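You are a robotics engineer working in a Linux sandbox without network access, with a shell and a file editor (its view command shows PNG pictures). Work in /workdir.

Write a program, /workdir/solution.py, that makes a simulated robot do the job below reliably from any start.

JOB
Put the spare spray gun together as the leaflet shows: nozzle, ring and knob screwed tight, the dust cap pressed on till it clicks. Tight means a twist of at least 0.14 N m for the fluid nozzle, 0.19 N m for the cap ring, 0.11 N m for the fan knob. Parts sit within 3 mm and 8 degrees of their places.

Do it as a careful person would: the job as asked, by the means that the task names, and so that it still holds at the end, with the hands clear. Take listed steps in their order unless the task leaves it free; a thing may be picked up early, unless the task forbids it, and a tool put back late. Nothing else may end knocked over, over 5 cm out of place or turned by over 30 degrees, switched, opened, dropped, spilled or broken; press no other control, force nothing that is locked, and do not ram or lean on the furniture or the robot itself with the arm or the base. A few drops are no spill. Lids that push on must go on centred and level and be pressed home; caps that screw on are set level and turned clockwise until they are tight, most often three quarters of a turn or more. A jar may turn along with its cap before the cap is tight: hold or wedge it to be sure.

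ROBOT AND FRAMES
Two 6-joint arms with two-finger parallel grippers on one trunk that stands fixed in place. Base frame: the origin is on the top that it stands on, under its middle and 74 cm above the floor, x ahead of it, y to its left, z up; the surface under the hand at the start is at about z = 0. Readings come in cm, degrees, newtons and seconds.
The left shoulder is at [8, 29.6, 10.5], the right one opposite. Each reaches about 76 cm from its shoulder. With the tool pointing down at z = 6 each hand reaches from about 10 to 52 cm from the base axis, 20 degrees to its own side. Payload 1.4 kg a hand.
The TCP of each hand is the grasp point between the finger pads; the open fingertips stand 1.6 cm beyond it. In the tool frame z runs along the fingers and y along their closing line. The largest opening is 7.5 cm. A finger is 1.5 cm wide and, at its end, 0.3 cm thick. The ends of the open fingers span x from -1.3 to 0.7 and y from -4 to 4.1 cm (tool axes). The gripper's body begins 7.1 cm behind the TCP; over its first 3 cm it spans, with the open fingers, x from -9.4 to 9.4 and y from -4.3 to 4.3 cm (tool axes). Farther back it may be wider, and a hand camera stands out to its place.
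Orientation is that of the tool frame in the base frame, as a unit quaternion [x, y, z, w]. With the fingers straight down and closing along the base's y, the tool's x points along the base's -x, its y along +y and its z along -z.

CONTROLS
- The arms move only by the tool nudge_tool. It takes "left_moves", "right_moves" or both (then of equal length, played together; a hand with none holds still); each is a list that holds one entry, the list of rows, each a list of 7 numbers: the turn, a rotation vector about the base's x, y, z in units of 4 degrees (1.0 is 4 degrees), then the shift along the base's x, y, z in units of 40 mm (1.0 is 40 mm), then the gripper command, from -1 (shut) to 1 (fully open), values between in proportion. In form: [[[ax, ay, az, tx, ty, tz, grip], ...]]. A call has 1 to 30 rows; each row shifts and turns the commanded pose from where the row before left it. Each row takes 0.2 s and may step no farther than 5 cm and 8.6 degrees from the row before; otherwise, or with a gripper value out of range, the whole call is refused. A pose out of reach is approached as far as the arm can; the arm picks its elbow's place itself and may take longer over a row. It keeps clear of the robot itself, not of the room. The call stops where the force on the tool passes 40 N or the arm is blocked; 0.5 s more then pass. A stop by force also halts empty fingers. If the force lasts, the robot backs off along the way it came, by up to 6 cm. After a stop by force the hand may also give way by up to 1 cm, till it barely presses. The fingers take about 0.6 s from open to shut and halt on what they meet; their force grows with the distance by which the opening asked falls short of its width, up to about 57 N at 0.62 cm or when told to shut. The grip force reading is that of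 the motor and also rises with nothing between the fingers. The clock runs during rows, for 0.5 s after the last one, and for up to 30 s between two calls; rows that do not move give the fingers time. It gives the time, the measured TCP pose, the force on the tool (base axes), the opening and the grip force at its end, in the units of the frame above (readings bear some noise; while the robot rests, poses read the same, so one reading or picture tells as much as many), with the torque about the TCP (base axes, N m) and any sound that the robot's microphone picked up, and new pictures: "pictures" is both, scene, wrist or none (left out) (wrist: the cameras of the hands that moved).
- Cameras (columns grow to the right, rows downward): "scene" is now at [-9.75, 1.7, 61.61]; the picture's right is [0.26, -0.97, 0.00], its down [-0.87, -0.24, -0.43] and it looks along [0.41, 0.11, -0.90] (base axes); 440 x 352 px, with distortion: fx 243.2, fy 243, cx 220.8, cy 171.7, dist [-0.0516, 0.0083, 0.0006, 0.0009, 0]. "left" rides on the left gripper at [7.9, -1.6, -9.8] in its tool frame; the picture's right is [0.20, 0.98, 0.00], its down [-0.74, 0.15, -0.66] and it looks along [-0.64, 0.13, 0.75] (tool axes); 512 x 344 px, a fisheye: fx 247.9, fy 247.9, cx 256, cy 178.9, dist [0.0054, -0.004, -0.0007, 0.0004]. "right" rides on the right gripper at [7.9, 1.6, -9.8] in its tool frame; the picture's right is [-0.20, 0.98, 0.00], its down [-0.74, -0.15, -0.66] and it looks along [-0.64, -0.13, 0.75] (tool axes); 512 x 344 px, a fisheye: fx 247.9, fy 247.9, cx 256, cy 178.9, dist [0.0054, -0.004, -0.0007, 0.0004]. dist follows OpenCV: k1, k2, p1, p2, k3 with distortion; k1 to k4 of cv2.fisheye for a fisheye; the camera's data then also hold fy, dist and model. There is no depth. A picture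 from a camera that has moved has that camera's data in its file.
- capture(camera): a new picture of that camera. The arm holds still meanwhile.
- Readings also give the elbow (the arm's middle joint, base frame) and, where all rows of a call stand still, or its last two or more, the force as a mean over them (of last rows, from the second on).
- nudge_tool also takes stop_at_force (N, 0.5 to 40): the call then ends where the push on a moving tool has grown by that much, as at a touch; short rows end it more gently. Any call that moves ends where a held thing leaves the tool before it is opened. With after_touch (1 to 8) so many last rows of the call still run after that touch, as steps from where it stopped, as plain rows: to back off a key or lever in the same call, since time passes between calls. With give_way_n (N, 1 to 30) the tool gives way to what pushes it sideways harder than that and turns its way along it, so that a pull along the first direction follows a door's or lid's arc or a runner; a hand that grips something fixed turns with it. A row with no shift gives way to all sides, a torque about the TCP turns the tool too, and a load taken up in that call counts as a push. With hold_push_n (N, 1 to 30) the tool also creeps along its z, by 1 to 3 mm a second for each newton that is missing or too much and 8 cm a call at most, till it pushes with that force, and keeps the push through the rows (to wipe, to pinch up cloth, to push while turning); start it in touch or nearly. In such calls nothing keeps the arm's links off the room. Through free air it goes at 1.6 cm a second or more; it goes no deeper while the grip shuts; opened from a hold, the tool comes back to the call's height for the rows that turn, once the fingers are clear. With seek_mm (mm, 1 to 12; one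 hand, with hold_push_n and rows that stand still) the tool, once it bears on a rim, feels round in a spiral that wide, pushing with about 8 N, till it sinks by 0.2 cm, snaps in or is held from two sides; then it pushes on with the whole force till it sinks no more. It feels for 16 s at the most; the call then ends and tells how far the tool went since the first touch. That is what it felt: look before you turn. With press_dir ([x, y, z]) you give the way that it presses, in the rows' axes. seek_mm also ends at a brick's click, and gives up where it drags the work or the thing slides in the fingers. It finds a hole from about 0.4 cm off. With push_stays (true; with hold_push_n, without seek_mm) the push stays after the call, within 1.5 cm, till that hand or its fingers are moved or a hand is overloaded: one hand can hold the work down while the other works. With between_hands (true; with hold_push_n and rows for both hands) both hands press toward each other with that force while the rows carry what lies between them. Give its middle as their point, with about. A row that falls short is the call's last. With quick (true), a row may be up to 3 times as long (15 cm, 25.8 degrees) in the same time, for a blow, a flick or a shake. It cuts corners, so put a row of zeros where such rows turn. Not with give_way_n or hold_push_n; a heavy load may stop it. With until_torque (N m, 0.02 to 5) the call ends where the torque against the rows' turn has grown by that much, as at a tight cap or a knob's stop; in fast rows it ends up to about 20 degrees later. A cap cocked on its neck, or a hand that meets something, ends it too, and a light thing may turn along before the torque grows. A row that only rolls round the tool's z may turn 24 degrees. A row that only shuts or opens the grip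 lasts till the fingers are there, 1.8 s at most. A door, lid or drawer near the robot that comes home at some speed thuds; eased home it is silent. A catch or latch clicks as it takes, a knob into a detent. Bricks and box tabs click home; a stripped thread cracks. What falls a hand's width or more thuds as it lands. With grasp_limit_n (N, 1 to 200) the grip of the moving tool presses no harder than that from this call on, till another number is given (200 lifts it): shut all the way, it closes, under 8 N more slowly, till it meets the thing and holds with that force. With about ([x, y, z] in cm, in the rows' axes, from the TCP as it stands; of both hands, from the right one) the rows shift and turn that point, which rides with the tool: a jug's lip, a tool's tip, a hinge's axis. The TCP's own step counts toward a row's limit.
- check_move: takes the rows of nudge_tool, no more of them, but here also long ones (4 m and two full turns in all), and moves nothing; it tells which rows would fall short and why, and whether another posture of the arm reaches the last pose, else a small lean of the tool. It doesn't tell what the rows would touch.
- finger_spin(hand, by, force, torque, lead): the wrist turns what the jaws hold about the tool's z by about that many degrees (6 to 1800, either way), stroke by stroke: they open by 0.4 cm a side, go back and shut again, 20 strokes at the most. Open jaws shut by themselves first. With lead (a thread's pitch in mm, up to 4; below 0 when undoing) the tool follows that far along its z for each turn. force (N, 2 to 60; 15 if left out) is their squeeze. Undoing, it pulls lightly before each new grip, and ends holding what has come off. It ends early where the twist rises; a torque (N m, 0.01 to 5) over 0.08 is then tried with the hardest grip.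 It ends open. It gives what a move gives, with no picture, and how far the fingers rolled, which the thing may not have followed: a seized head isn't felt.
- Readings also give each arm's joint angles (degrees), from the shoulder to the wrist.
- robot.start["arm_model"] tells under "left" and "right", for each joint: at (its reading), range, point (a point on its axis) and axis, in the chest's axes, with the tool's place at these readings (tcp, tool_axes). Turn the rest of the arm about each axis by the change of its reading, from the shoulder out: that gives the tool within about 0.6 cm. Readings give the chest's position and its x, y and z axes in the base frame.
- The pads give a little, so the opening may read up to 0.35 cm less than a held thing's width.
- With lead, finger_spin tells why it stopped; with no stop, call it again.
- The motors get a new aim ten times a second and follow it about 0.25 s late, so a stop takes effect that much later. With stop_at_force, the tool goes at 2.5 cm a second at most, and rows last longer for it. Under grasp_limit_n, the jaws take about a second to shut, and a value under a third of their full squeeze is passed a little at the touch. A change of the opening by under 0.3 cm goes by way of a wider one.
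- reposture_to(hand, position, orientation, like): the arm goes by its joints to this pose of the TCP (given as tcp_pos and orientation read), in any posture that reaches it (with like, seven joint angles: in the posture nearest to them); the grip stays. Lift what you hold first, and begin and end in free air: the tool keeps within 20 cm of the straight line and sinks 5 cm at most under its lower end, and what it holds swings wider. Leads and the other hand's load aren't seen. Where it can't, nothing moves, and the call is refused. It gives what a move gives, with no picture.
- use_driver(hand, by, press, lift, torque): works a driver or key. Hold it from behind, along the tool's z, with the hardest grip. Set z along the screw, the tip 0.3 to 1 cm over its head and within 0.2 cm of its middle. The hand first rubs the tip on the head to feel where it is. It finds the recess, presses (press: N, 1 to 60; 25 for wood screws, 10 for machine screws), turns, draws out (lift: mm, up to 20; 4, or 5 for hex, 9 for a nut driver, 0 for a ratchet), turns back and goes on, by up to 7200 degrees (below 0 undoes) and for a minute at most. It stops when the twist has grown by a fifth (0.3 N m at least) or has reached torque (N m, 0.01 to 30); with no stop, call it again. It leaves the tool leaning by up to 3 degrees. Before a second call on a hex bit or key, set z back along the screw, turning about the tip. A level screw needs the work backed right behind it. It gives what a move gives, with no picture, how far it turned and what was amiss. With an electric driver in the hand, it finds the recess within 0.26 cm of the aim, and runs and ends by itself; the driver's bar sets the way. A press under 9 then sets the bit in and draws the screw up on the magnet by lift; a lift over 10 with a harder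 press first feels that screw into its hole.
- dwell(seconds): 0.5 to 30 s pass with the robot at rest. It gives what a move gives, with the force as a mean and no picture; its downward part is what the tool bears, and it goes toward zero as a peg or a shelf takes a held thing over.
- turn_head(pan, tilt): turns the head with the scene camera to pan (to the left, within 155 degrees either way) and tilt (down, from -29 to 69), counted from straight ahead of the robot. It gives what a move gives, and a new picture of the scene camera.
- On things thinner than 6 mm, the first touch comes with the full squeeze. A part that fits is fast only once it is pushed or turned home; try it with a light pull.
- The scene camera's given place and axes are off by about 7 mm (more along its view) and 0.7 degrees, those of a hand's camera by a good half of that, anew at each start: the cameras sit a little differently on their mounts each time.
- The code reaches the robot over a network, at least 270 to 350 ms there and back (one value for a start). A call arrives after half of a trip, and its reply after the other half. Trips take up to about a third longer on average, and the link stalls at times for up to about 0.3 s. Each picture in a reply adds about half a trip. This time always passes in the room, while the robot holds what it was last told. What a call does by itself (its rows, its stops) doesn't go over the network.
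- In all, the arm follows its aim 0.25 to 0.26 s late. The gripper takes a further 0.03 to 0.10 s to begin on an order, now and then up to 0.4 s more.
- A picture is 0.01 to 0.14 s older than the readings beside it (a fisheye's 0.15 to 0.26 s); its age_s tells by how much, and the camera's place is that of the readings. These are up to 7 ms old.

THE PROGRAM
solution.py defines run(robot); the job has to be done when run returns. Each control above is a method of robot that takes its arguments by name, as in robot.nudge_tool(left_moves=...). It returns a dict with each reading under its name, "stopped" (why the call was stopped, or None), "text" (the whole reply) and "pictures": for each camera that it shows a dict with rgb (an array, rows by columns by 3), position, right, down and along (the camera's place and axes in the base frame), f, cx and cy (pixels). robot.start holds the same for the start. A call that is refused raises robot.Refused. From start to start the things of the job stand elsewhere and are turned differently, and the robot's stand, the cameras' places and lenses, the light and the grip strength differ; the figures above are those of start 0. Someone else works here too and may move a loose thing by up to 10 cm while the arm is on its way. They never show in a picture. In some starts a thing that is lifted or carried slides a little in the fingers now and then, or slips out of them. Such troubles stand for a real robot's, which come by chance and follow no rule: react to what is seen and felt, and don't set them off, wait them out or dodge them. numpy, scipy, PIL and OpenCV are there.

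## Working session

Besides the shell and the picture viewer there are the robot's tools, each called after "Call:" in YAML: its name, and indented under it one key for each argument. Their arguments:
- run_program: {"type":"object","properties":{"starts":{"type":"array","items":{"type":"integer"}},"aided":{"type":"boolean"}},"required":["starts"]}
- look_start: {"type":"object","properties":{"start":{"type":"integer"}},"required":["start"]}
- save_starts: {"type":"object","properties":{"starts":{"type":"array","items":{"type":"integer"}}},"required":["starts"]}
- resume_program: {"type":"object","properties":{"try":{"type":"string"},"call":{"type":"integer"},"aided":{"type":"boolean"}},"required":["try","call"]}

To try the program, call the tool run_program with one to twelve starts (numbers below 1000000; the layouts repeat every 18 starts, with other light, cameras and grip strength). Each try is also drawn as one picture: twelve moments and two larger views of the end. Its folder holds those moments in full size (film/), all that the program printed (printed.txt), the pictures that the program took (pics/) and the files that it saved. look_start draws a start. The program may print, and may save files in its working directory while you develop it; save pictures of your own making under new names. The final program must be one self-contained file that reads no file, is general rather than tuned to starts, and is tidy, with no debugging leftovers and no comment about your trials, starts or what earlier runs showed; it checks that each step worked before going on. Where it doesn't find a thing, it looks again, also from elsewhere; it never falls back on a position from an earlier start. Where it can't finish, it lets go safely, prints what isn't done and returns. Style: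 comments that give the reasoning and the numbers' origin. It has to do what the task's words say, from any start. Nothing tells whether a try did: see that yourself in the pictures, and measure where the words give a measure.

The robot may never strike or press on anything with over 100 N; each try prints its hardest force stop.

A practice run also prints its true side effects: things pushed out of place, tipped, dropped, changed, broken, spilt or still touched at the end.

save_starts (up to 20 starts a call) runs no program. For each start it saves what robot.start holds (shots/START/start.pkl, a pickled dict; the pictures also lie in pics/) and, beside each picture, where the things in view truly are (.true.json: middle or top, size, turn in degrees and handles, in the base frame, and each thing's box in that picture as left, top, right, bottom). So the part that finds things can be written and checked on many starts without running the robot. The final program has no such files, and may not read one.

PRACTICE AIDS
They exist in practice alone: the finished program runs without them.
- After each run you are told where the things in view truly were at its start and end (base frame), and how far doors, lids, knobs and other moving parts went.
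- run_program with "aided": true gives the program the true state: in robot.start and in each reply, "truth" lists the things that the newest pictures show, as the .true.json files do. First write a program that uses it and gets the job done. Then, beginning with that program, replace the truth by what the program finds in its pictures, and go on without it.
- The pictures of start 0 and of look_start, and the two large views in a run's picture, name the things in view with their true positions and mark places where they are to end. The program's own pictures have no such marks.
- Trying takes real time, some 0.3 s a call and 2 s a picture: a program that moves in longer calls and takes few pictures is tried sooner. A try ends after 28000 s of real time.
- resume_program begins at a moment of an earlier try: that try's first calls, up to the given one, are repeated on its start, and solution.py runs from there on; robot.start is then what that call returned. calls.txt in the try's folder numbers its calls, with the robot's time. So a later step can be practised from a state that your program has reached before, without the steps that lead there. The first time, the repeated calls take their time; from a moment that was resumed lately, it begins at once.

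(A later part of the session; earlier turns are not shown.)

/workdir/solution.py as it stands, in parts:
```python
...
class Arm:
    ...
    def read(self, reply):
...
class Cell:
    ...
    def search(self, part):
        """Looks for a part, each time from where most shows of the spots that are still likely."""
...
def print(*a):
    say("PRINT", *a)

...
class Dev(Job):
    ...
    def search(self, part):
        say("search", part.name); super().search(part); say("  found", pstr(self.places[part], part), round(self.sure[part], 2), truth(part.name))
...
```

```bash
cd /workdir; python tmp/sum.py 046 | cut -c1-150; grep -h "plan\|PRINT\|take\|look\|shut" runs/046_start108/dbg.txt | awk '{n=substr($1,2)+0} n>64 && n<135' | sed 's/  */ /g' | cut -c1-140 | head -30
```

```text
046_start108 horns -2.0 @ 498 snap@ ['367'] z [15.6, 16.2, 17.5, 17.8, 15.4, 18.6, 13.1] M [0.42, 0.57, 0.5] F 20 stars 0
      [105 264s] PRINT the fluid nozzle is not where it was seen
      [404 914s] PRINT the fingers closed to 2.0 cm on the fan knob
046_start142 horns -2.0 @ 419 snap@ ['294'] z [15.6, 16.2, 17.5, 17.8, 15.4, 18.6, 13.1] M [0.45, 0.55, 0.47] F 18 stars 0
046_start143 horns 0.0 @ 472 snap@ ['297'] z [15.6, 16.2, 17.5, 17.8, 15.4, 18.6, 13.1] M [0.45, 0.66, 0.44] F 20 stars 0
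046_start144 horns -1.0 @ 461 snap@ ['345'] z [15.6, 16.2, 17.5, 17.8, 15.4, 18.6, 13.1] M [0.44, 0.58, 0.44] F 18 stars 1
      [104 210s] put down fluid nozzle
046_start145 horns -5.0 @ 434 snap@ ['325'] z [15.6, 16.2, 17.5, 17.8, 15.4, 18.6, 13.1] M [0.44, 0.6, 0.38] F 17 stars 1
      [186 404s] put down cap ring
046_start146 horns -2.0 @ 459 snap@ ['331'] z [15.6, 16.2, 17.5, 17.8, 15.4, 18.6, 13.1] M [0.48, 0.58, 0.45] F 19 stars 2
      [74 147s] PRINT there is less room round the fluid nozzle than it seemed
      [344 771s] put down fan knob
046_start147 horns -1.0 @ 481 snap@ ['291'] z [15.6, 16.2, 17.5, 17.8, 15.4, 18.6, 13.1] M [0.44, 0.57, 0.42] F 18 stars 0
046_start148 horns -1.0 @ 415 snap@ ['301'] z [15.6, 16.2, 17.5, 17.8, 15.4, 18.6, 13.1] M [0.44, 0.54, 0.43] F 19 stars 1
046_start149 horns -2.0 @ 518 snap@ ['401'] z [15.6, 16.2, 17.5, 17.8, 15.4, 18.6, 13.1] M [0.44, 0.56, 0.45] F 16 stars 0
      [81 161s] PRINT the left arm stopped in row 1 (left hand): the held thing left the tool; the commanded pose is now the measured on
      [82 163s] PRINT the fluid nozzle slipped out of the fingers
      [216 494s] PRINT the right arm stopped in row 4 (right hand): the held thing left the tool; the commanded pose is now the measured
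      [217 496s] PRINT the cap ring slipped out of the fingers
      [239 548s] put down cap ring
      [343 811s] PRINT the air cap has turned
      [345 815s] put down dust cap
046_start150 horns -1.0 @ 490 snap@ ['374'] z [15.6, 16.2, 17.5, 17.8, 15.4, 18.6, 13.1] M [0.46, 0.68, 0.54] F 19 stars 0
      [75 139s] PRINT the nozzle seal does not sit as it should
      [76 141s] take off nozzle seal
      [84 154s] put down nozzle seal
      [107 209s] PRINT the left arm stopped in row 8 (left hand): the held thing left the tool; the commanded pose is now the measured o
      [108 211s] PRINT the nozzle seal slipped out of the fingers
      [144 289s] PRINT the fluid nozzle is not where it was seen
046_start151 horns 2.0 @ 420 snap@ ['312'] z [15.6, 16.2, 17.5, 17.8, 15.4, 18.6, 13.1] M [0.44, 0.76, 0.36] F 19 stars 0
046_start162 horns 0.0 @ 544 snap@ ['426'] z [15.6, 16.2, 17.5, 17.8, 15.4, 18.6, 13.1] M [0.45, 0.64, 0.52] F 22 stars 0
      [93 194s] PRINT there is less room round the fluid nozzle than it seemed
      [99 204s] PRINT there is less room round the fluid nozzle than it seemed
      [103 214s] PRINT there is less room round the fluid nozzle than it seemed
      [116 234s] put down fluid nozzle
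[69 128s] PRINT the nozzle seal is on
[102 243s] plan fluid nozzle 1.4e-05 left heading 55 pitch -25 [39.57 17.26 0.96] foot -0.15 lean 0 yaw 25
[103 256s] take fluid nozzle
[105 264s] look 0.41 [40.83 12.82 1.1 ] foot -0.01 lean 0 yaw 12 TRUE [40.3, 11.9, 1.1] foot 0.0 yaw -38.0 tilt 0
[105 264s] PRINT the fluid nozzle is not where it was seen
[106 267s] plan fluid nozzle 0.49 left heading -127 pitch 30 [41.11 12.3 1.06] foot -0.05 lean 0 yaw 23
[106 267s] take fluid nozzle
[109 278s] look 0.72 [40.96 12.08 1.04] foot -0.07 lean 0 yaw 25 TRUE [40.3, 11.9, 1.1] foot 0.0 yaw -38.0 tilt 0
[111 280s] look 0.67 [40.98 11.98 1.02] foot -0.08 lean 1 yaw 22 TRUE [40.3, 11.9, 1.1] foot 0.0 yaw -38.0 tilt 0
[113 283s] look 0.69 [40.76 11.5 0.86] foot -0.24 lean 1 yaw 52 TRUE [40.3, 11.9, 1.1] foot 0.0 yaw -38.0 tilt 0
[116 288s] shut 1.82 30 F [ 0.5 -0.2 3.7]
```

```bash
cd /workdir; cat build.sh; wc -l src/*.py; awk 'length>120{print FILENAME": "FNR}' src/*.py; ls runs | tail -15
```

```text
#!/bin/bash
# usage: build.sh [extra files]
cd /workdir; cat src/[a-y]_*.py "$@" > solution.py; python -m py_compile solution.py && wc -l solution.py
   230 src/a_geom.py
   163 src/b_fit.py
   107 src/c_shapes.py
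   111 src/d_parts.py
   102 src/e_kin.py
    74 src/f_room.py
   282 src/g_find.py
   336 src/h_arm.py
   407 src/i_cell.py
   124 src/j_plan.py
   518 src/k_job.py
  2454 total
045_start134
045_start141
045_start34
046_start108
046_start142
046_start143
046_start144
046_start145
046_start146
046_start147
046_start148
046_start149
046_start150
046_start151
046_start162
```

```bash
cd /workdir; cp -r src tmp/src_v10; ./build.sh; python -m pyflakes solution.py 2>&1 | head; cat src/k_job.py
```

```text
2454 solution.py
python3.13: No module named pyflakes


# ---------------------------------------------------------------- the job

# The joints' friction adds up to this much (N m) to the twist that is read while a part turns freely.
IDLE_TWIST = 0.14
FULL_SQUEEZE = 200      # a limit this high is none


class Job(Cell):

    def on_gun(self, part, held, z, heading, aside=np.zeros(3)):
        """The tool's pose that brings a part, held so, upright to a height over its place."""
        yaw = heading + 90 - bearing(held[1, :3])
        if part is AIR_CAP:
            yaw -= wrap(yaw - bearing(self.gun[:, 1]), 180)
        return pose(apply(self.gun, part.axis + aside + z * Z), turn(Z * yaw)) @ inv(held)

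    def gun_grips(self, part, T, rise):
        return {arm: Grips(arm, part, self.gun @ T, rise, AT_GUN) for arm in self.arms}

    def ways_to_gun(self, part):
        return self.gun_grips(part, part.upright(part.rest), part.clear - part.rest + 0.8)

    # -- getting a part into the hand

    def plan_pick(self, part, T, at_gun):
        """The best (value, arm, heading, pitch); bringing out the other arm has to be worth it."""
        picks = [(arm, *best_pick(arm, part, T, at_gun[arm], bearing(self.gun[:, 1]))) for arm in self.arms]
        return max(((value * (0.8 if self.folded(arm) else 1), arm, *grip) for arm, value, *grip in picks),
                   key=lambda pick: pick[0])

    def fetch(self, part):
        """Ends with the part in a hand that can put it on the gun; on the way it may be put down and taken anew."""
        for _ in range(6):
            arm = next((arm for arm in self.arms if arm.part), None) or self.pick_up(part)
            if arm.part is part and arm.setbacks < 2 and self.ways_on(arm)[1].any():
                return arm
            self.put_down(arm)
        raise Setback(f"no grip was found that gets the {part.name} to the gun")

    def pick_up(self, part, or_neighbour=True):
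        """Finds a loose part and takes it up; or, where another one bars the fingers, that one. Gives the arm."""
        if part not in self.places:
            self.search(part)
        if part in self.doubted:
            self.examine(part)
        spot = self.places[part][:3, 3]
        value, arm, heading, pitch = self.plan_pick(part, self.places[part], self.ways_to_gun(part))
        if not value:
            for other, T in list(self.places.items()):
                between_them = flat_distance(T[:3, 3], spot) - other.radius - part.radius
                if or_neighbour and other is not part and between_them < 2.5:
                    return self.pick_up(other, False)
            if apply(inv(self.leaflet), spot)[1] > -20:
                # Within 10 cm of the leaflet's foot: that is placed to 2 cm only, and would at worst be nudged as far.
                self.leeway = min(self.leeway + 0.7, 2.1)
                self.note_gun()
            self.miss(part, spot)
            raise Setback(f"the {part.name} seems to lie where no hand can grip it")
        calibrated = arm.calibrated
        self.use(arm)
        if not calibrated:
            return self.pick_up(part, or_neighbour)
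        self.take(arm, part, heading, pitch)
        return arm

    def take(self, arm, part, heading, pitch):
        """Comes down round a loose part, looking at it three times on the way, grips it and lifts it."""
        def grip(lift=0.0):
            T = self.places[part]
            return shifted(grip_on(part, T, heading if lies(T) else squared_up(part, T, heading), pitch), lift * Z)

        arm.opening = min(OPEN, part.width + SLACK)
        arm.go(grip(5.5))
        view, planned = self.view(arm.picture(), arm), self.places[part]
        score, T = self.sight_part(view, part, 4)
        shift = flat_distance(apply(T, part.middle), apply(planned, part.middle)) if score else np.inf
        # Right where it was expected a weaker sight will do: it may stand before the leaflet, which is masked out.
        if score < (0.3 if shift < 1 and part is not NOZZLE else 0.55):
            self.miss(part, planned[:3, 3])
            self.survey(view, 0.9)
            raise Setback(f"the {part.name} is not where it was seen")
        self.note(part, T, score)
        if shift > 2 or angle_between(T[:3, 2], planned[:3, 2]) > 25:
            raise Setback(f"the {part.name} lies otherwise than it seemed")
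        for lift in (2.8, 0):
            if room_round(arm, part, arm.postures([grip(4), grip(2), grip()], arm.q), AT_TABLE).min() < 0.1:
                raise Setback(f"there is less room round the {part.name} than it seemed")
            arm.glide(grip(lift))
            view = self.view(arm.picture(), arm)
            score, T = self.sight_part(view, part, 0.6)
            if score < 0.15 and lift:
                raise Setback(f"the {part.name} went out of sight")
            # Between the fingers less of it shows, so a fit that jumps is more likely wrong than the one before.
            before = apply(self.places[part], part.middle)
            if score > 0.55 and flat_distance(apply(T, part.middle), before) < 0.3 + lift / 4:
                self.note(part, T, score)
        arm.settle(grip(), (0.1, 0.1, 0.06), 3)
        self.doubt(part)        # a grip that fails may tip it over
        self.shut(arm, part, part.squeeze, lean_of(self.places[part]) > 45)
        # The fingers have pulled it into their middle, and turned the nozzle's flats or a lying part to face them.
        T, across = self.places[part], unit(arm.tool[:3, 1] * (1, 1, 0))
        waist, slant = apply(T, Z * part.waist), arm.heading - squared_up(part, T, arm.heading)
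        T = about(waist, Z * slant * (abs(slant) < 40)) @ T
        T = shifted(T, across * (across @ (apply(arm.tool, arm.point) - waist)))
        arm.hold(part, T)
        self.forget(part)
        self.missed_at[part] = []
        # The first centimetre goes slowly, as a washer has to come off its peg.
        arm.glide(shifted(arm.tool, 1.2 * Z), 0.4, free=False)
        arm.glide(shifted(arm.tool, 3.5 * Z), 1.5)
        self.check_load(arm)
        self.sight_load(arm, arm.picture())

    def shut(self, arm, part, squeeze, lying=False):
        """The pads give by up to 0.35 cm. A lying part may be met at its widest, from corner to corner."""
        def fits():
            return part.width - 0.4 < arm.gap < (np.hypot(2 * part.radius, part.height) if lying else part.width + 0.12)

        arm.set_fingers(0, grasp_limit_n=squeeze)
        if not fits():
            arm.play([arm.aim] * 3)
        if not fits():
            raise Setback(f"the fingers closed to {arm.gap:.1f} cm on the {part.name}")

    def check_load(self, arm):
        if arm.part and arm.gap < arm.part.width - 0.6:
            part, T, arm.part = arm.part, inv(self.gun) @ arm.tool @ arm.held, None
            if flat_distance(T[:3, 3], part.axis) < 1.5:
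                # It may well have dropped onto its place.
                self.set_fitted(part, part.upright(part.mouth, bearing(T[:, 0])))
                self.let_go(arm, part)
                self.inspect(arm, part)
            else:
                self.miss(part, apply(self.gun, T[:3, 3]), fallen=True)
            raise Setback(f"the {part.name} slipped out of the fingers")

    def put_down(self, arm):
        """Puts the load on a free spot from which it is better to take: upright if the hand can turn so far."""
        part, at_gun = arm.part, self.ways_to_gun(arm.part)
        spots = grid((12, 45, 4.0), (-36, 37, 4.0), (0, 1))
        space = self.room.distance(spots, ["table"])
        # Most grips are feasible some 24 cm from an arm's base, with 9 cm of space.
        suits = ramp(space, 3.5, 9) * np.exp(-((flat_distance(spots, arm.chain.base) - 24) / 16) ** 2)
        grips = [pose(R=hand_axes(0, pitch)) for pitch in range(-55, 66, 5)]
        grips = [shifted(T, -apply(T @ arm.held, part.middle)) for T in grips]
        grips = [shifted(T, -Z * min(part.lowest(T @ arm.held), apply(T, TIP_CORNERS)[:, 2].min())) for T in grips]
        leans = np.array([lean_of(T @ arm.held) for T in grips])
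        # Let go with some lean, a part rocks onto its underside or its side; a flat one stays on its side less easily.
        on_side = ramp(leans, 60, 90) * ramp(leans, 90 + min(30, 14 * part.height), 90)
        worth = ramp(leans, 20, 0) + 0.01 * on_side + 1e-6 * ramp(leans, 150, 180)
        best = 0, None, None
        for _ in range(6):
            spot = spots[suits.argmax()]
            suits *= ramp(flat_distance(spots, spot), 0, 14)
            headings = bearing(spot - arm.chain.base) + SWINGS[::2]
            poses = pose(spot) @ spun_round(grips, np.zeros(3), headings)
            values = np.zeros(poses.shape[:2])
            values[worth > 0] = ease(arm, part, poses[worth > 0], 4, ["table"]) * worth[worth > 0, None] * FACING[::2]
            if values.any():
                goal = poses[np.unravel_index(values.argmax(), values.shape)]
                T = goal @ arm.held
                axis = T[:3, 2] * ((1, 1, 0) if lies(T) else Z)
                T = part.resting(turn(swing(T[:3, 2], axis)) @ T[:3, :3], spot)
                value = (self.plan_pick(part, T, at_gun)[0] + SLANTING / 10) * values.max() ** 0.5
                best = max(best, (value, goal, T), key=lambda option: option[0])
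        _, goal, T = best
        if goal is None:
            raise Setback(f"there is no spot to put the {part.name} down")
        arm.go(shifted(goal, 3.5 * Z))
        self.check_load(arm)
        # It may have slid in the fingers, so it goes down by feel: till the hand trails by 0.9 cm, which makes 3 N.
        for z in (2.6, 1.8, 1.0, 0.3, -0.2):
            arm.glide(shifted(goal, z * Z), 0.25, free=False)
            if (arm.tool - goal)[2, 3] > z + 0.9:
                break
        arm.relax()
        arm.part = None
        self.note(part, T)
        if lean_of(goal @ arm.held) < 8:
            self.trust(part)
        arm.set_fingers(min(OPEN, part.width + SLACK))
        arm.glide(shifted(arm.tool, 4.5 * Z))

    # -- putting it on

    def ways_on(self, arm):
        """Headings, and the ease with which the hand can put its load on the gun at each."""
        part = arm.part
        headings = bearing(apply(self.gun, part.axis) - arm.chain.base) + SWINGS
        poses = np.array([self.on_gun(part, arm.held, part.rest, heading) for heading in headings])
        # The fingers of a hand that stood a part up, or that leans over backward, do not hold it as the gun needs.
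        tips = apply(inv(arm.held), TIP_CORNERS)[:, 2].min()
        fit_to_use = abs(tips - part.tip) < 0.5 and arm.held[0, 2] < 0
        eases = ease(arm, part, poses, part.clear - part.rest + 0.8, AT_GUN)
        return headings, eases * in_view(arm, part, poses) * FACING * fit_to_use

    def aim_at_gun(self, arm):
        """One picture shows both the gun and the load, so the errors of arm and camera drop out."""
        self.check_load(arm)
        self.sight_load(arm, self.look_at_gun(arm))
        if arm.part is DUST_CAP and abs(self.horns_askew()) > 3.5:
            raise Setback("the air cap has turned")

    def put_on(self, arm):
        """Brings the load to its place and leaves it there. Where it catches, it is lifted and aimed anew."""
        part = arm.part
        headings, eases = self.ways_on(arm)

        def over(z, aside=np.zeros(3)):
            return self.on_gun(part, arm.held, z, headings[eases.argmax()], aside)

        arm.go(over(part.clear + 2))
        for attempts_left in range(5)[::-1]:
            self.sounds.clear()
            # A dust cap that rubs on the air cap rolls it round, unseen; so that is left to the last attempt.
            if self.approach(arm, over) and self.lower(arm, over, may_rub=part is not DUST_CAP or not attempts_left):
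                break
            arm.glide(over(part.clear + 2), 0.6)
        else:
            raise Setback(f"the {part.name} does not go on")
        self.check_load(arm)
        arm.part = None
        self.set_fitted(part, part.upright(part.rest, bearing((inv(self.gun) @ arm.tool @ arm.held)[:, 0])))
        self.let_go(arm, part)
        self.inspect(arm, part)

    def load_offset(self, arm):
        """The middle of the load's underside, in the gun's axes, from the foot of its place's axis."""
        return (inv(self.gun) @ arm.tool @ arm.held)[:3, 3] - arm.part.axis

    def approach(self, arm, over):
        """Aims the load from three heights, the last just over the mouth. Tells whether it got there freely."""
        part = arm.part
        self.aim_at_gun(arm)
        for z in sorted({part.clear + 0.4, part.mouth + 0.4}, reverse=True):
            arm.glide(over(z), 0.6, free=z > part.clear)
            self.aim_at_gun(arm)
            if z < part.clear and self.load_offset(arm)[2] > part.clear - 0.1:
                return False
            arm.settle(over(z))
        return True

    def lower(self, arm, over, may_rub):
        """Sinks the load, and tells whether it got under the last rim; over(z, aside) gives the tool's poses.

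        It is led at most 0.8 cm lower than it is, which makes 3 N. Where it catches and may rub, it is led to and fro
        in a widening star (circles would roll the air cap round); friction keeps it some 0.4 cm behind."""
        part, spoke, now = arm.part, 0.0, self.load_offset(arm)
        while spoke < 1:
            before, z = now[2], max(now[2] - 0.8, part.rest - 0.4)
            if spoke:
                # The soft wrist lets a part that bears on a rim slide ahead, so the star is shifted against that.
                ends = circle(spoke, 0, 6)[:3] @ turn(Z * CHANCE.uniform(0, 180))
                poses = [over(z, share * end - now * (1, 1, 0))
                         for end in ends for share in (0.5, 1, 1, 0.3, -0.4, -1, -1, -0.4, 0)]
            else:
                poses = [over(min(before, z + up)) for up in (0.6, 0.4, 0.2, 0)]
            arm.follow(arm.postures(poses, arm.q), free=False)
            now = self.load_offset(arm)
            sank = now[2] < before - 0.25
            # A part that goes on reads up to 0.3 cm off the axis; one that reads twice that is sliding down beside it.
            if np.hypot(*now[:2]) > 0.6:
                return False
            # The wider the star that found nothing deeper, the likelier this is the bottom, and misjudged.
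            if now[2] < part.past + spoke / 4 and (z < part.rest - 0.3 or not sank):
                return True
            if not (sank or may_rub):
                return False
            spoke = 0.0 if sank else max(spoke + 0.15, 0.3)
        raise Setback(f"the {part.name} caught {now[2] - part.rest:.1f} cm over its place")

    def let_go(self, arm, part):
        """Opens the fingers and rises over the part."""
        arm.relax()
        arm.set_fingers(2 * part.radius + 1.2)
        top = max(self.fitted[part][2, 3] + part.height, part.clear)
        arm.glide(shifted(arm.tool, Z * max(0, top + 1.2 - apply(arm.tool, TIP_CORNERS)[:, 2].min())))

    def inspect(self, arm, part):
        """Sees how a part sits that lies loose on the gun; bad news are checked from two more sides."""
        spot, seen = apply(self.gun, part.axis + (part.clear + 5) * Z), False
        for side in (None, 45, -45):
            if side is None or self.face(arm, spot, side, 2, 22):
                T = self.sight_fitted(arm, self.look_at_gun(arm), part)
                if T is not None:
                    self.set_fitted(part, T)
                    if self.sits(part):
                        return self.set_fitted(part, part.upright(T[2, 3], bearing(T[:, 0])))
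                    seen = True
        if not seen:
            self.set_fitted(part, None)
            self.miss(part, spot, fallen=True)
        raise Setback(f"the {part.name} does not sit as it should" if seen else f"the {part.name} is not on the gun")

    def sits(self, part):
        return self.fitted[part][2, 3] < part.past and lean_of(self.fitted[part]) < 6

    def regrip(self, part):
        """Grips a part on the gun where the hand can turn farthest. Gives arm, grip and range of headings."""
        options = [(min(span, 130) * leaning ** 0.5 * (0.8 if self.folded(arm) else 1), arm, pitch, stroke)
                   for arm, grips in self.gun_grips(part, self.fitted[part], 3).items()
                   for pitch, leaning, span, stroke in zip(PITCHES, LEANING, grips.spans, grips.strokes)]
        value, arm, pitch, (first, last) = max(options, key=lambda option: option[0])
        if not value:
            raise Setback(f"no hand reaches the {part.name} on the gun")
        if not arm.calibrated:
            self.use(arm)
            return self.regrip(part)
        self.use(arm)
        first, last = first - 3, last + 3
        heading = self.first_heading(part, first) if part.turns and self.sits(part) else (first + last) / 2

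        def grip(lift=0.0):
            T = self.gun @ self.fitted[part]
            return shifted(grip_on(part, T, squared_up(part, T, heading), pitch), lift * Z)

        arm.opening = 2 * part.radius + 1.2
        arm.go(grip(max(part.height, part.clear - part.seat) - part.tip + 1.2))
        self.look_at_gun(arm)
        arm.glide(grip())
        self.look_at_gun(arm)
        arm.settle(grip(), (0.07, 0.07, 0.07), 3)
        self.shut(arm, part, part.squeeze)
        return arm, inv(grip()) @ self.gun @ self.fitted[part], (first, last)

    def first_heading(self, part, limit):
        heading = squared_up(part, self.gun @ self.fitted[part], limit)
        return heading - 60 * (heading > limit + 7)

    def take_off(self, part):
        """Lifts a part that does not sit well off the gun, to put it on anew."""
        arm, _, _ = self.regrip(part)
        arm.hold(part, self.gun @ self.fitted[part])
        self.set_fitted(part, None)
        self.doubt(part)
        self.withdraw(arm)

    def horns_askew(self):
        """The leaflet has the air cap's horns in line with the FAN arm, at 90 degrees.

        The dust cap tends to roll it anticlockwise as it slides on, so the aim is one degree short of that."""
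        return wrap(bearing(self.fitted[AIR_CAP][:, 0]) - 89, 180)

    def align_horns(self):
        """Turns the air cap to within 2 degrees; the rest of the 8 is for what the later parts drag it round."""
        for _ in range(3):
            if abs(self.horns_askew()) < 2:
                return
            self.empty_hands()
            arm, _, _ = self.regrip(AIR_CAP)
            T, angle = self.fitted[AIR_CAP], -np.clip(self.horns_askew(), -25, 25)
            arm.glide(about(self.gun[:3, 3], Z * angle) @ arm.tool, free=False)
            self.set_fitted(AIR_CAP, AIR_CAP.upright(T[2, 3], bearing(T[:, 0]) + angle))
            self.let_go(arm, AIR_CAP)
            self.look_at_gun(arm)
        if abs(self.horns_askew()) > 3.5:
            raise Setback("the air cap's horns stay askew")

    # -- making it fast

    def twist(self, arm, part, held, first, last, **options):
        """Turns the gripped part clockwise from heading to heading, with 1 N on it. Tells whether that was stopped."""
        before, T = arm.heading, self.fitted[part]
        headings = np.linspace(first, last, int((first - last) / 6) + 2)[1:]
        poses = [self.on_gun(part, held, T[2, 3] - 0.25, heading) for heading in headings]
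        stopped = arm.play(arm.aims_for(arm.postures(poses, arm.q)), **options)
        turned = wrap(before - arm.heading - 150) + 150
        z = max(part.seat, T[2, 3] - (part.rest - part.seat) * turned / (360 * part.turns))
        self.set_fitted(part, part.upright(z, bearing(T[:, 0]) - turned))
        return stopped

    def resistance(self, arm, part):
        """The twist (N m) about the part's axis with which it holds the hand back."""
        return (arm.moment + np.cross(arm.tool[:3, 3] - apply(self.gun, part.axis), arm.force) / 100)[2]

    def tighten(self, arm, part, held, first, last):
        """Turns on in small steps with the hardest grip. Tells whether the twist reached twice what is asked.

        A single reading scatters by 0.1 N m, so the mean of two counts."""
        arm.set_fingers(0, grasp_limit_n=FULL_SQUEEZE)
        twists = [0.0]
        for goal in np.arange(first - 2.5, max(first - 50, last - 5), -2.5):
            self.twist(arm, part, held, goal + 2.5, goal)
            twists.append(self.resistance(arm, part))
            if np.mean(twists[-2:]) > 2 * part.tight + IDLE_TWIST:
                return True
        return False

    def screw(self, part):
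        """Runs the part down stroke by stroke, with a grip that slips before it can do harm, and tightens it."""
        arm, held, (first, last) = self.regrip(part)
        turned, thread = 0.0, 360 * part.turns

        def heading():
            return (first + last) / 2 + wrap(arm.heading - (first + last) / 2)

        while turned < thread + 720:
            start = heading()
            stopped = self.twist(arm, part, held, start, last, until_torque=1.3 * part.tight)
            tight = ((stopped or self.resistance(arm, part) > part.tight + IDLE_TWIST)
                     and self.tighten(arm, part, held, heading(), last))
            turned += max(start - heading(), 15)
            # Before the thread's end it may be the hand that has met something, unless a new stroke stops at once.
            if tight and (turned > thread - 45 or start - heading() < 30):
                break
            arm.opening = 2 * part.radius + 1.2
            back = self.first_heading(part, first)
            headings = np.linspace(heading(), back, int(abs(back - heading()) / 7.5) + 2)[1:]
            arm.follow(arm.postures([self.on_gun(part, held, self.fitted[part][2, 3], h) for h in headings], arm.q))
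            self.shut(arm, part, part.squeeze if turned < thread else FULL_SQUEEZE)
        self.let_go(arm, part)
        if tight and turned > thread - 45:
            self.look_at_gun(arm)
            return
        self.inspect(arm, part)
        if not tight and self.fitted[part][2, 3] > part.rest - 0.1:
            self.take_off(part)
        if not tight or self.fitted[part][2, 3] > part.seat + 0.15:
            raise Setback(f"the {part.name} is tight but not down" if tight else f"the {part.name} does not get tight")

    @property
    def clicked(self):
        """The cap may click while it is only being set down; a pop means that it has come off again."""
        return bool(self.sounds) and self.sounds[-1] != "pop"

    def press(self, part):
        """Presses the part down a little harder each time, till after it has clicked; that takes some 11 N."""
        arm, _, _ = self.regrip(part)
        slack = arm.aim.copy()
        for force in (8, 14, 20, 26, 32):
            clicked_before = self.clicked
            arm.play([*np.linspace(arm.aim, slack + arm.give(-Z * force), 4)[1:]])
            if clicked_before and self.clicked and force > 11:
                break
        self.let_go(arm, part)
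        if not self.clicked:
            self.inspect(arm, part)
            if self.fitted[part][2, 3] > (part.rest + part.seat) / 2:
                raise Setback(f"the {part.name} did not click")
        self.set_fitted(part, part.upright(part.seat))

    # -- the whole

    def withdraw(self, arm):
        """Rises straight out of whatever the hand is in, with its load if it has one."""
        if not arm.part and arm.opening == 0:
            arm.set_fingers(min(OPEN, arm.gap + SLACK))
        lifts = np.arange(0, 8.0, 0.5)
        postures, _ = arm.solve(np.array([shifted(arm.tool, lift * Z) for lift in lifts]), arm.q)
        clear = arm.clearance(postures, ["berth"], 0.0) > 1
        if not clear[0]:
            arm.glide(shifted(arm.tool, Z * lifts[clear.argmax() if clear.any() else -1]), 0.6)

    def complete(self, part):
        if part in self.fitted and not self.sits(part):
            self.take_off(part)
        if part not in self.fitted:
            if part in (RING, DUST_CAP):
                self.align_horns()
            self.put_on(self.fetch(part))
        if part.turns:
            self.screw(part)
        elif part is DUST_CAP:
            self.press(part)
        self.done.append(part)
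        self.leeway = 0.0

    def recover(self):
        for arm in self.arms:
            arm.setbacks += 1
            for step in () if self.folded(arm) else (self.feel_load, self.withdraw):
                self.attempt(step, arm)

    def feel_load(self, arm):
        """Rows that stand still give the fingers time to show whether they have lost their load."""
        arm.play([arm.aim] * 3)
        self.check_load(arm)

    def attempt(self, step, *arguments):
        try:
            step(*arguments)
            return True
        except (Setback, self.robot.Refused, np.linalg.LinAlgError) as reason:
            print(reason)
            return False

    def persist(self, step, *arguments, tries):
        for _ in range(tries):
            if self.attempt(step, *arguments):
                return True
            self.recover()
        return False

    def empty_hands(self):
        for arm in self.arms:
            if arm.part:
                self.put_down(arm)

    def stand_clear(self):
        self.empty_hands()
        for arm in sorted(self.arms, key=self.folded):
            self.fold(arm)

    def work(self):
        if any(self.persist(self.look_round, pan, tries=1) for pan in (None, 0, 20, -20, 10, -10)):
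            for part in PARTS:
                if not self.persist(self.complete, part, tries=16):
                    break
                print(f"the {part.name} is on")
        self.persist(self.stand_clear, tries=3)
        missing = [part.name for part in PARTS if part not in self.done]
        print("not done: " + ", ".join(missing) if missing else "the gun is put together")


def run(robot):
    Job(robot).work()
```

```bash
cd /workdir; python - <<'E'
import ast,re,collections
s=open('solution.py').read()
t=ast.parse(s)
names=set()
for n in ast.walk(t):
    if isinstance(n,(ast.FunctionDef,ast.ClassDef)): names.add(n.name)
    if isinstance(n,ast.Assign):
        for x in n.targets:
            for y in ast.walk(x):
                if isinstance(y,ast.Name): names.add(y.id)
                if isinstance(y,ast.Attribute): names.add(y.attr)
    if isinstance(n,(ast.Import,ast.ImportFrom)):
        for a in n.names: names.add((a.asname or a.name).split('.')[0])
c=collections.Counter(re.findall(r'[A-Za-z_][A-Za-z_0-9]*',s))
print([n for n in names if c[n]<2])
print([l for l in s.splitlines() if re.search(r'truth|start \d|run \d|debug|TODO|open\(|pickle',l)])
E
sed -n 1,60p solution.py
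```

```text
['run']
[]
"""Puts the spare spray gun together: air baffle, seal, fluid nozzle, air cap, cap ring, dust cap, fan knob.

The head's camera finds the gun and the leaflet. The hands' cameras find the parts by their colours, and place
them by laying models of their shapes on the pictures' edges. The arms are soft and lie up to a centimetre from
where they are read, so each picture of the gun also corrects a model of these errors, and the last millimetres
are steered by pictures that show the gun and the part in the fingers together.

Every step is checked: a grip by the fingers' opening, a seat by its height and by sight, a thread by its twist,
the dust cap by its click. A part that was moved or has slipped is sought anew, and stood up if it has fallen over.

Lengths are in cm, angles in degrees, forces in N, twists in N m.
"""

import re
from copy import copy
from functools import lru_cache, partial

import cv2
import numpy as np
from scipy.sparse.csgraph import dijkstra
from scipy.spatial import ConvexHull
from scipy.spatial.distance import cdist
from scipy.spatial.transform import Rotation

X, Y, Z = np.eye(3)


# ---------------------------------------------------------------- poses (4 x 4, cm)

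def vec(*values):
    return np.array(values, float)


def unit(v):
    return v / (np.linalg.norm(v, axis=-1, keepdims=True) + 1e-12)


def turn(rotvec_deg):
    return Rotation.from_rotvec(rotvec_deg, degrees=True).as_matrix()


def rotvec(R):
    return Rotation.from_matrix(R[:3, :3]).as_rotvec(degrees=True)


def pose(p=(0, 0, 0), R=np.eye(3)):
    T = np.eye(4)
    T[:3, :3], T[:3, 3] = R, p
    return T


def inv(T):
    return pose(-T[:3, :3].T @ T[:3, 3], T[:3, :3].T)


def apply(T, points):
    return np.asarray(points, float) @ T[:3, :3].T + T[:3, 3]


def shifted(T, d):
```

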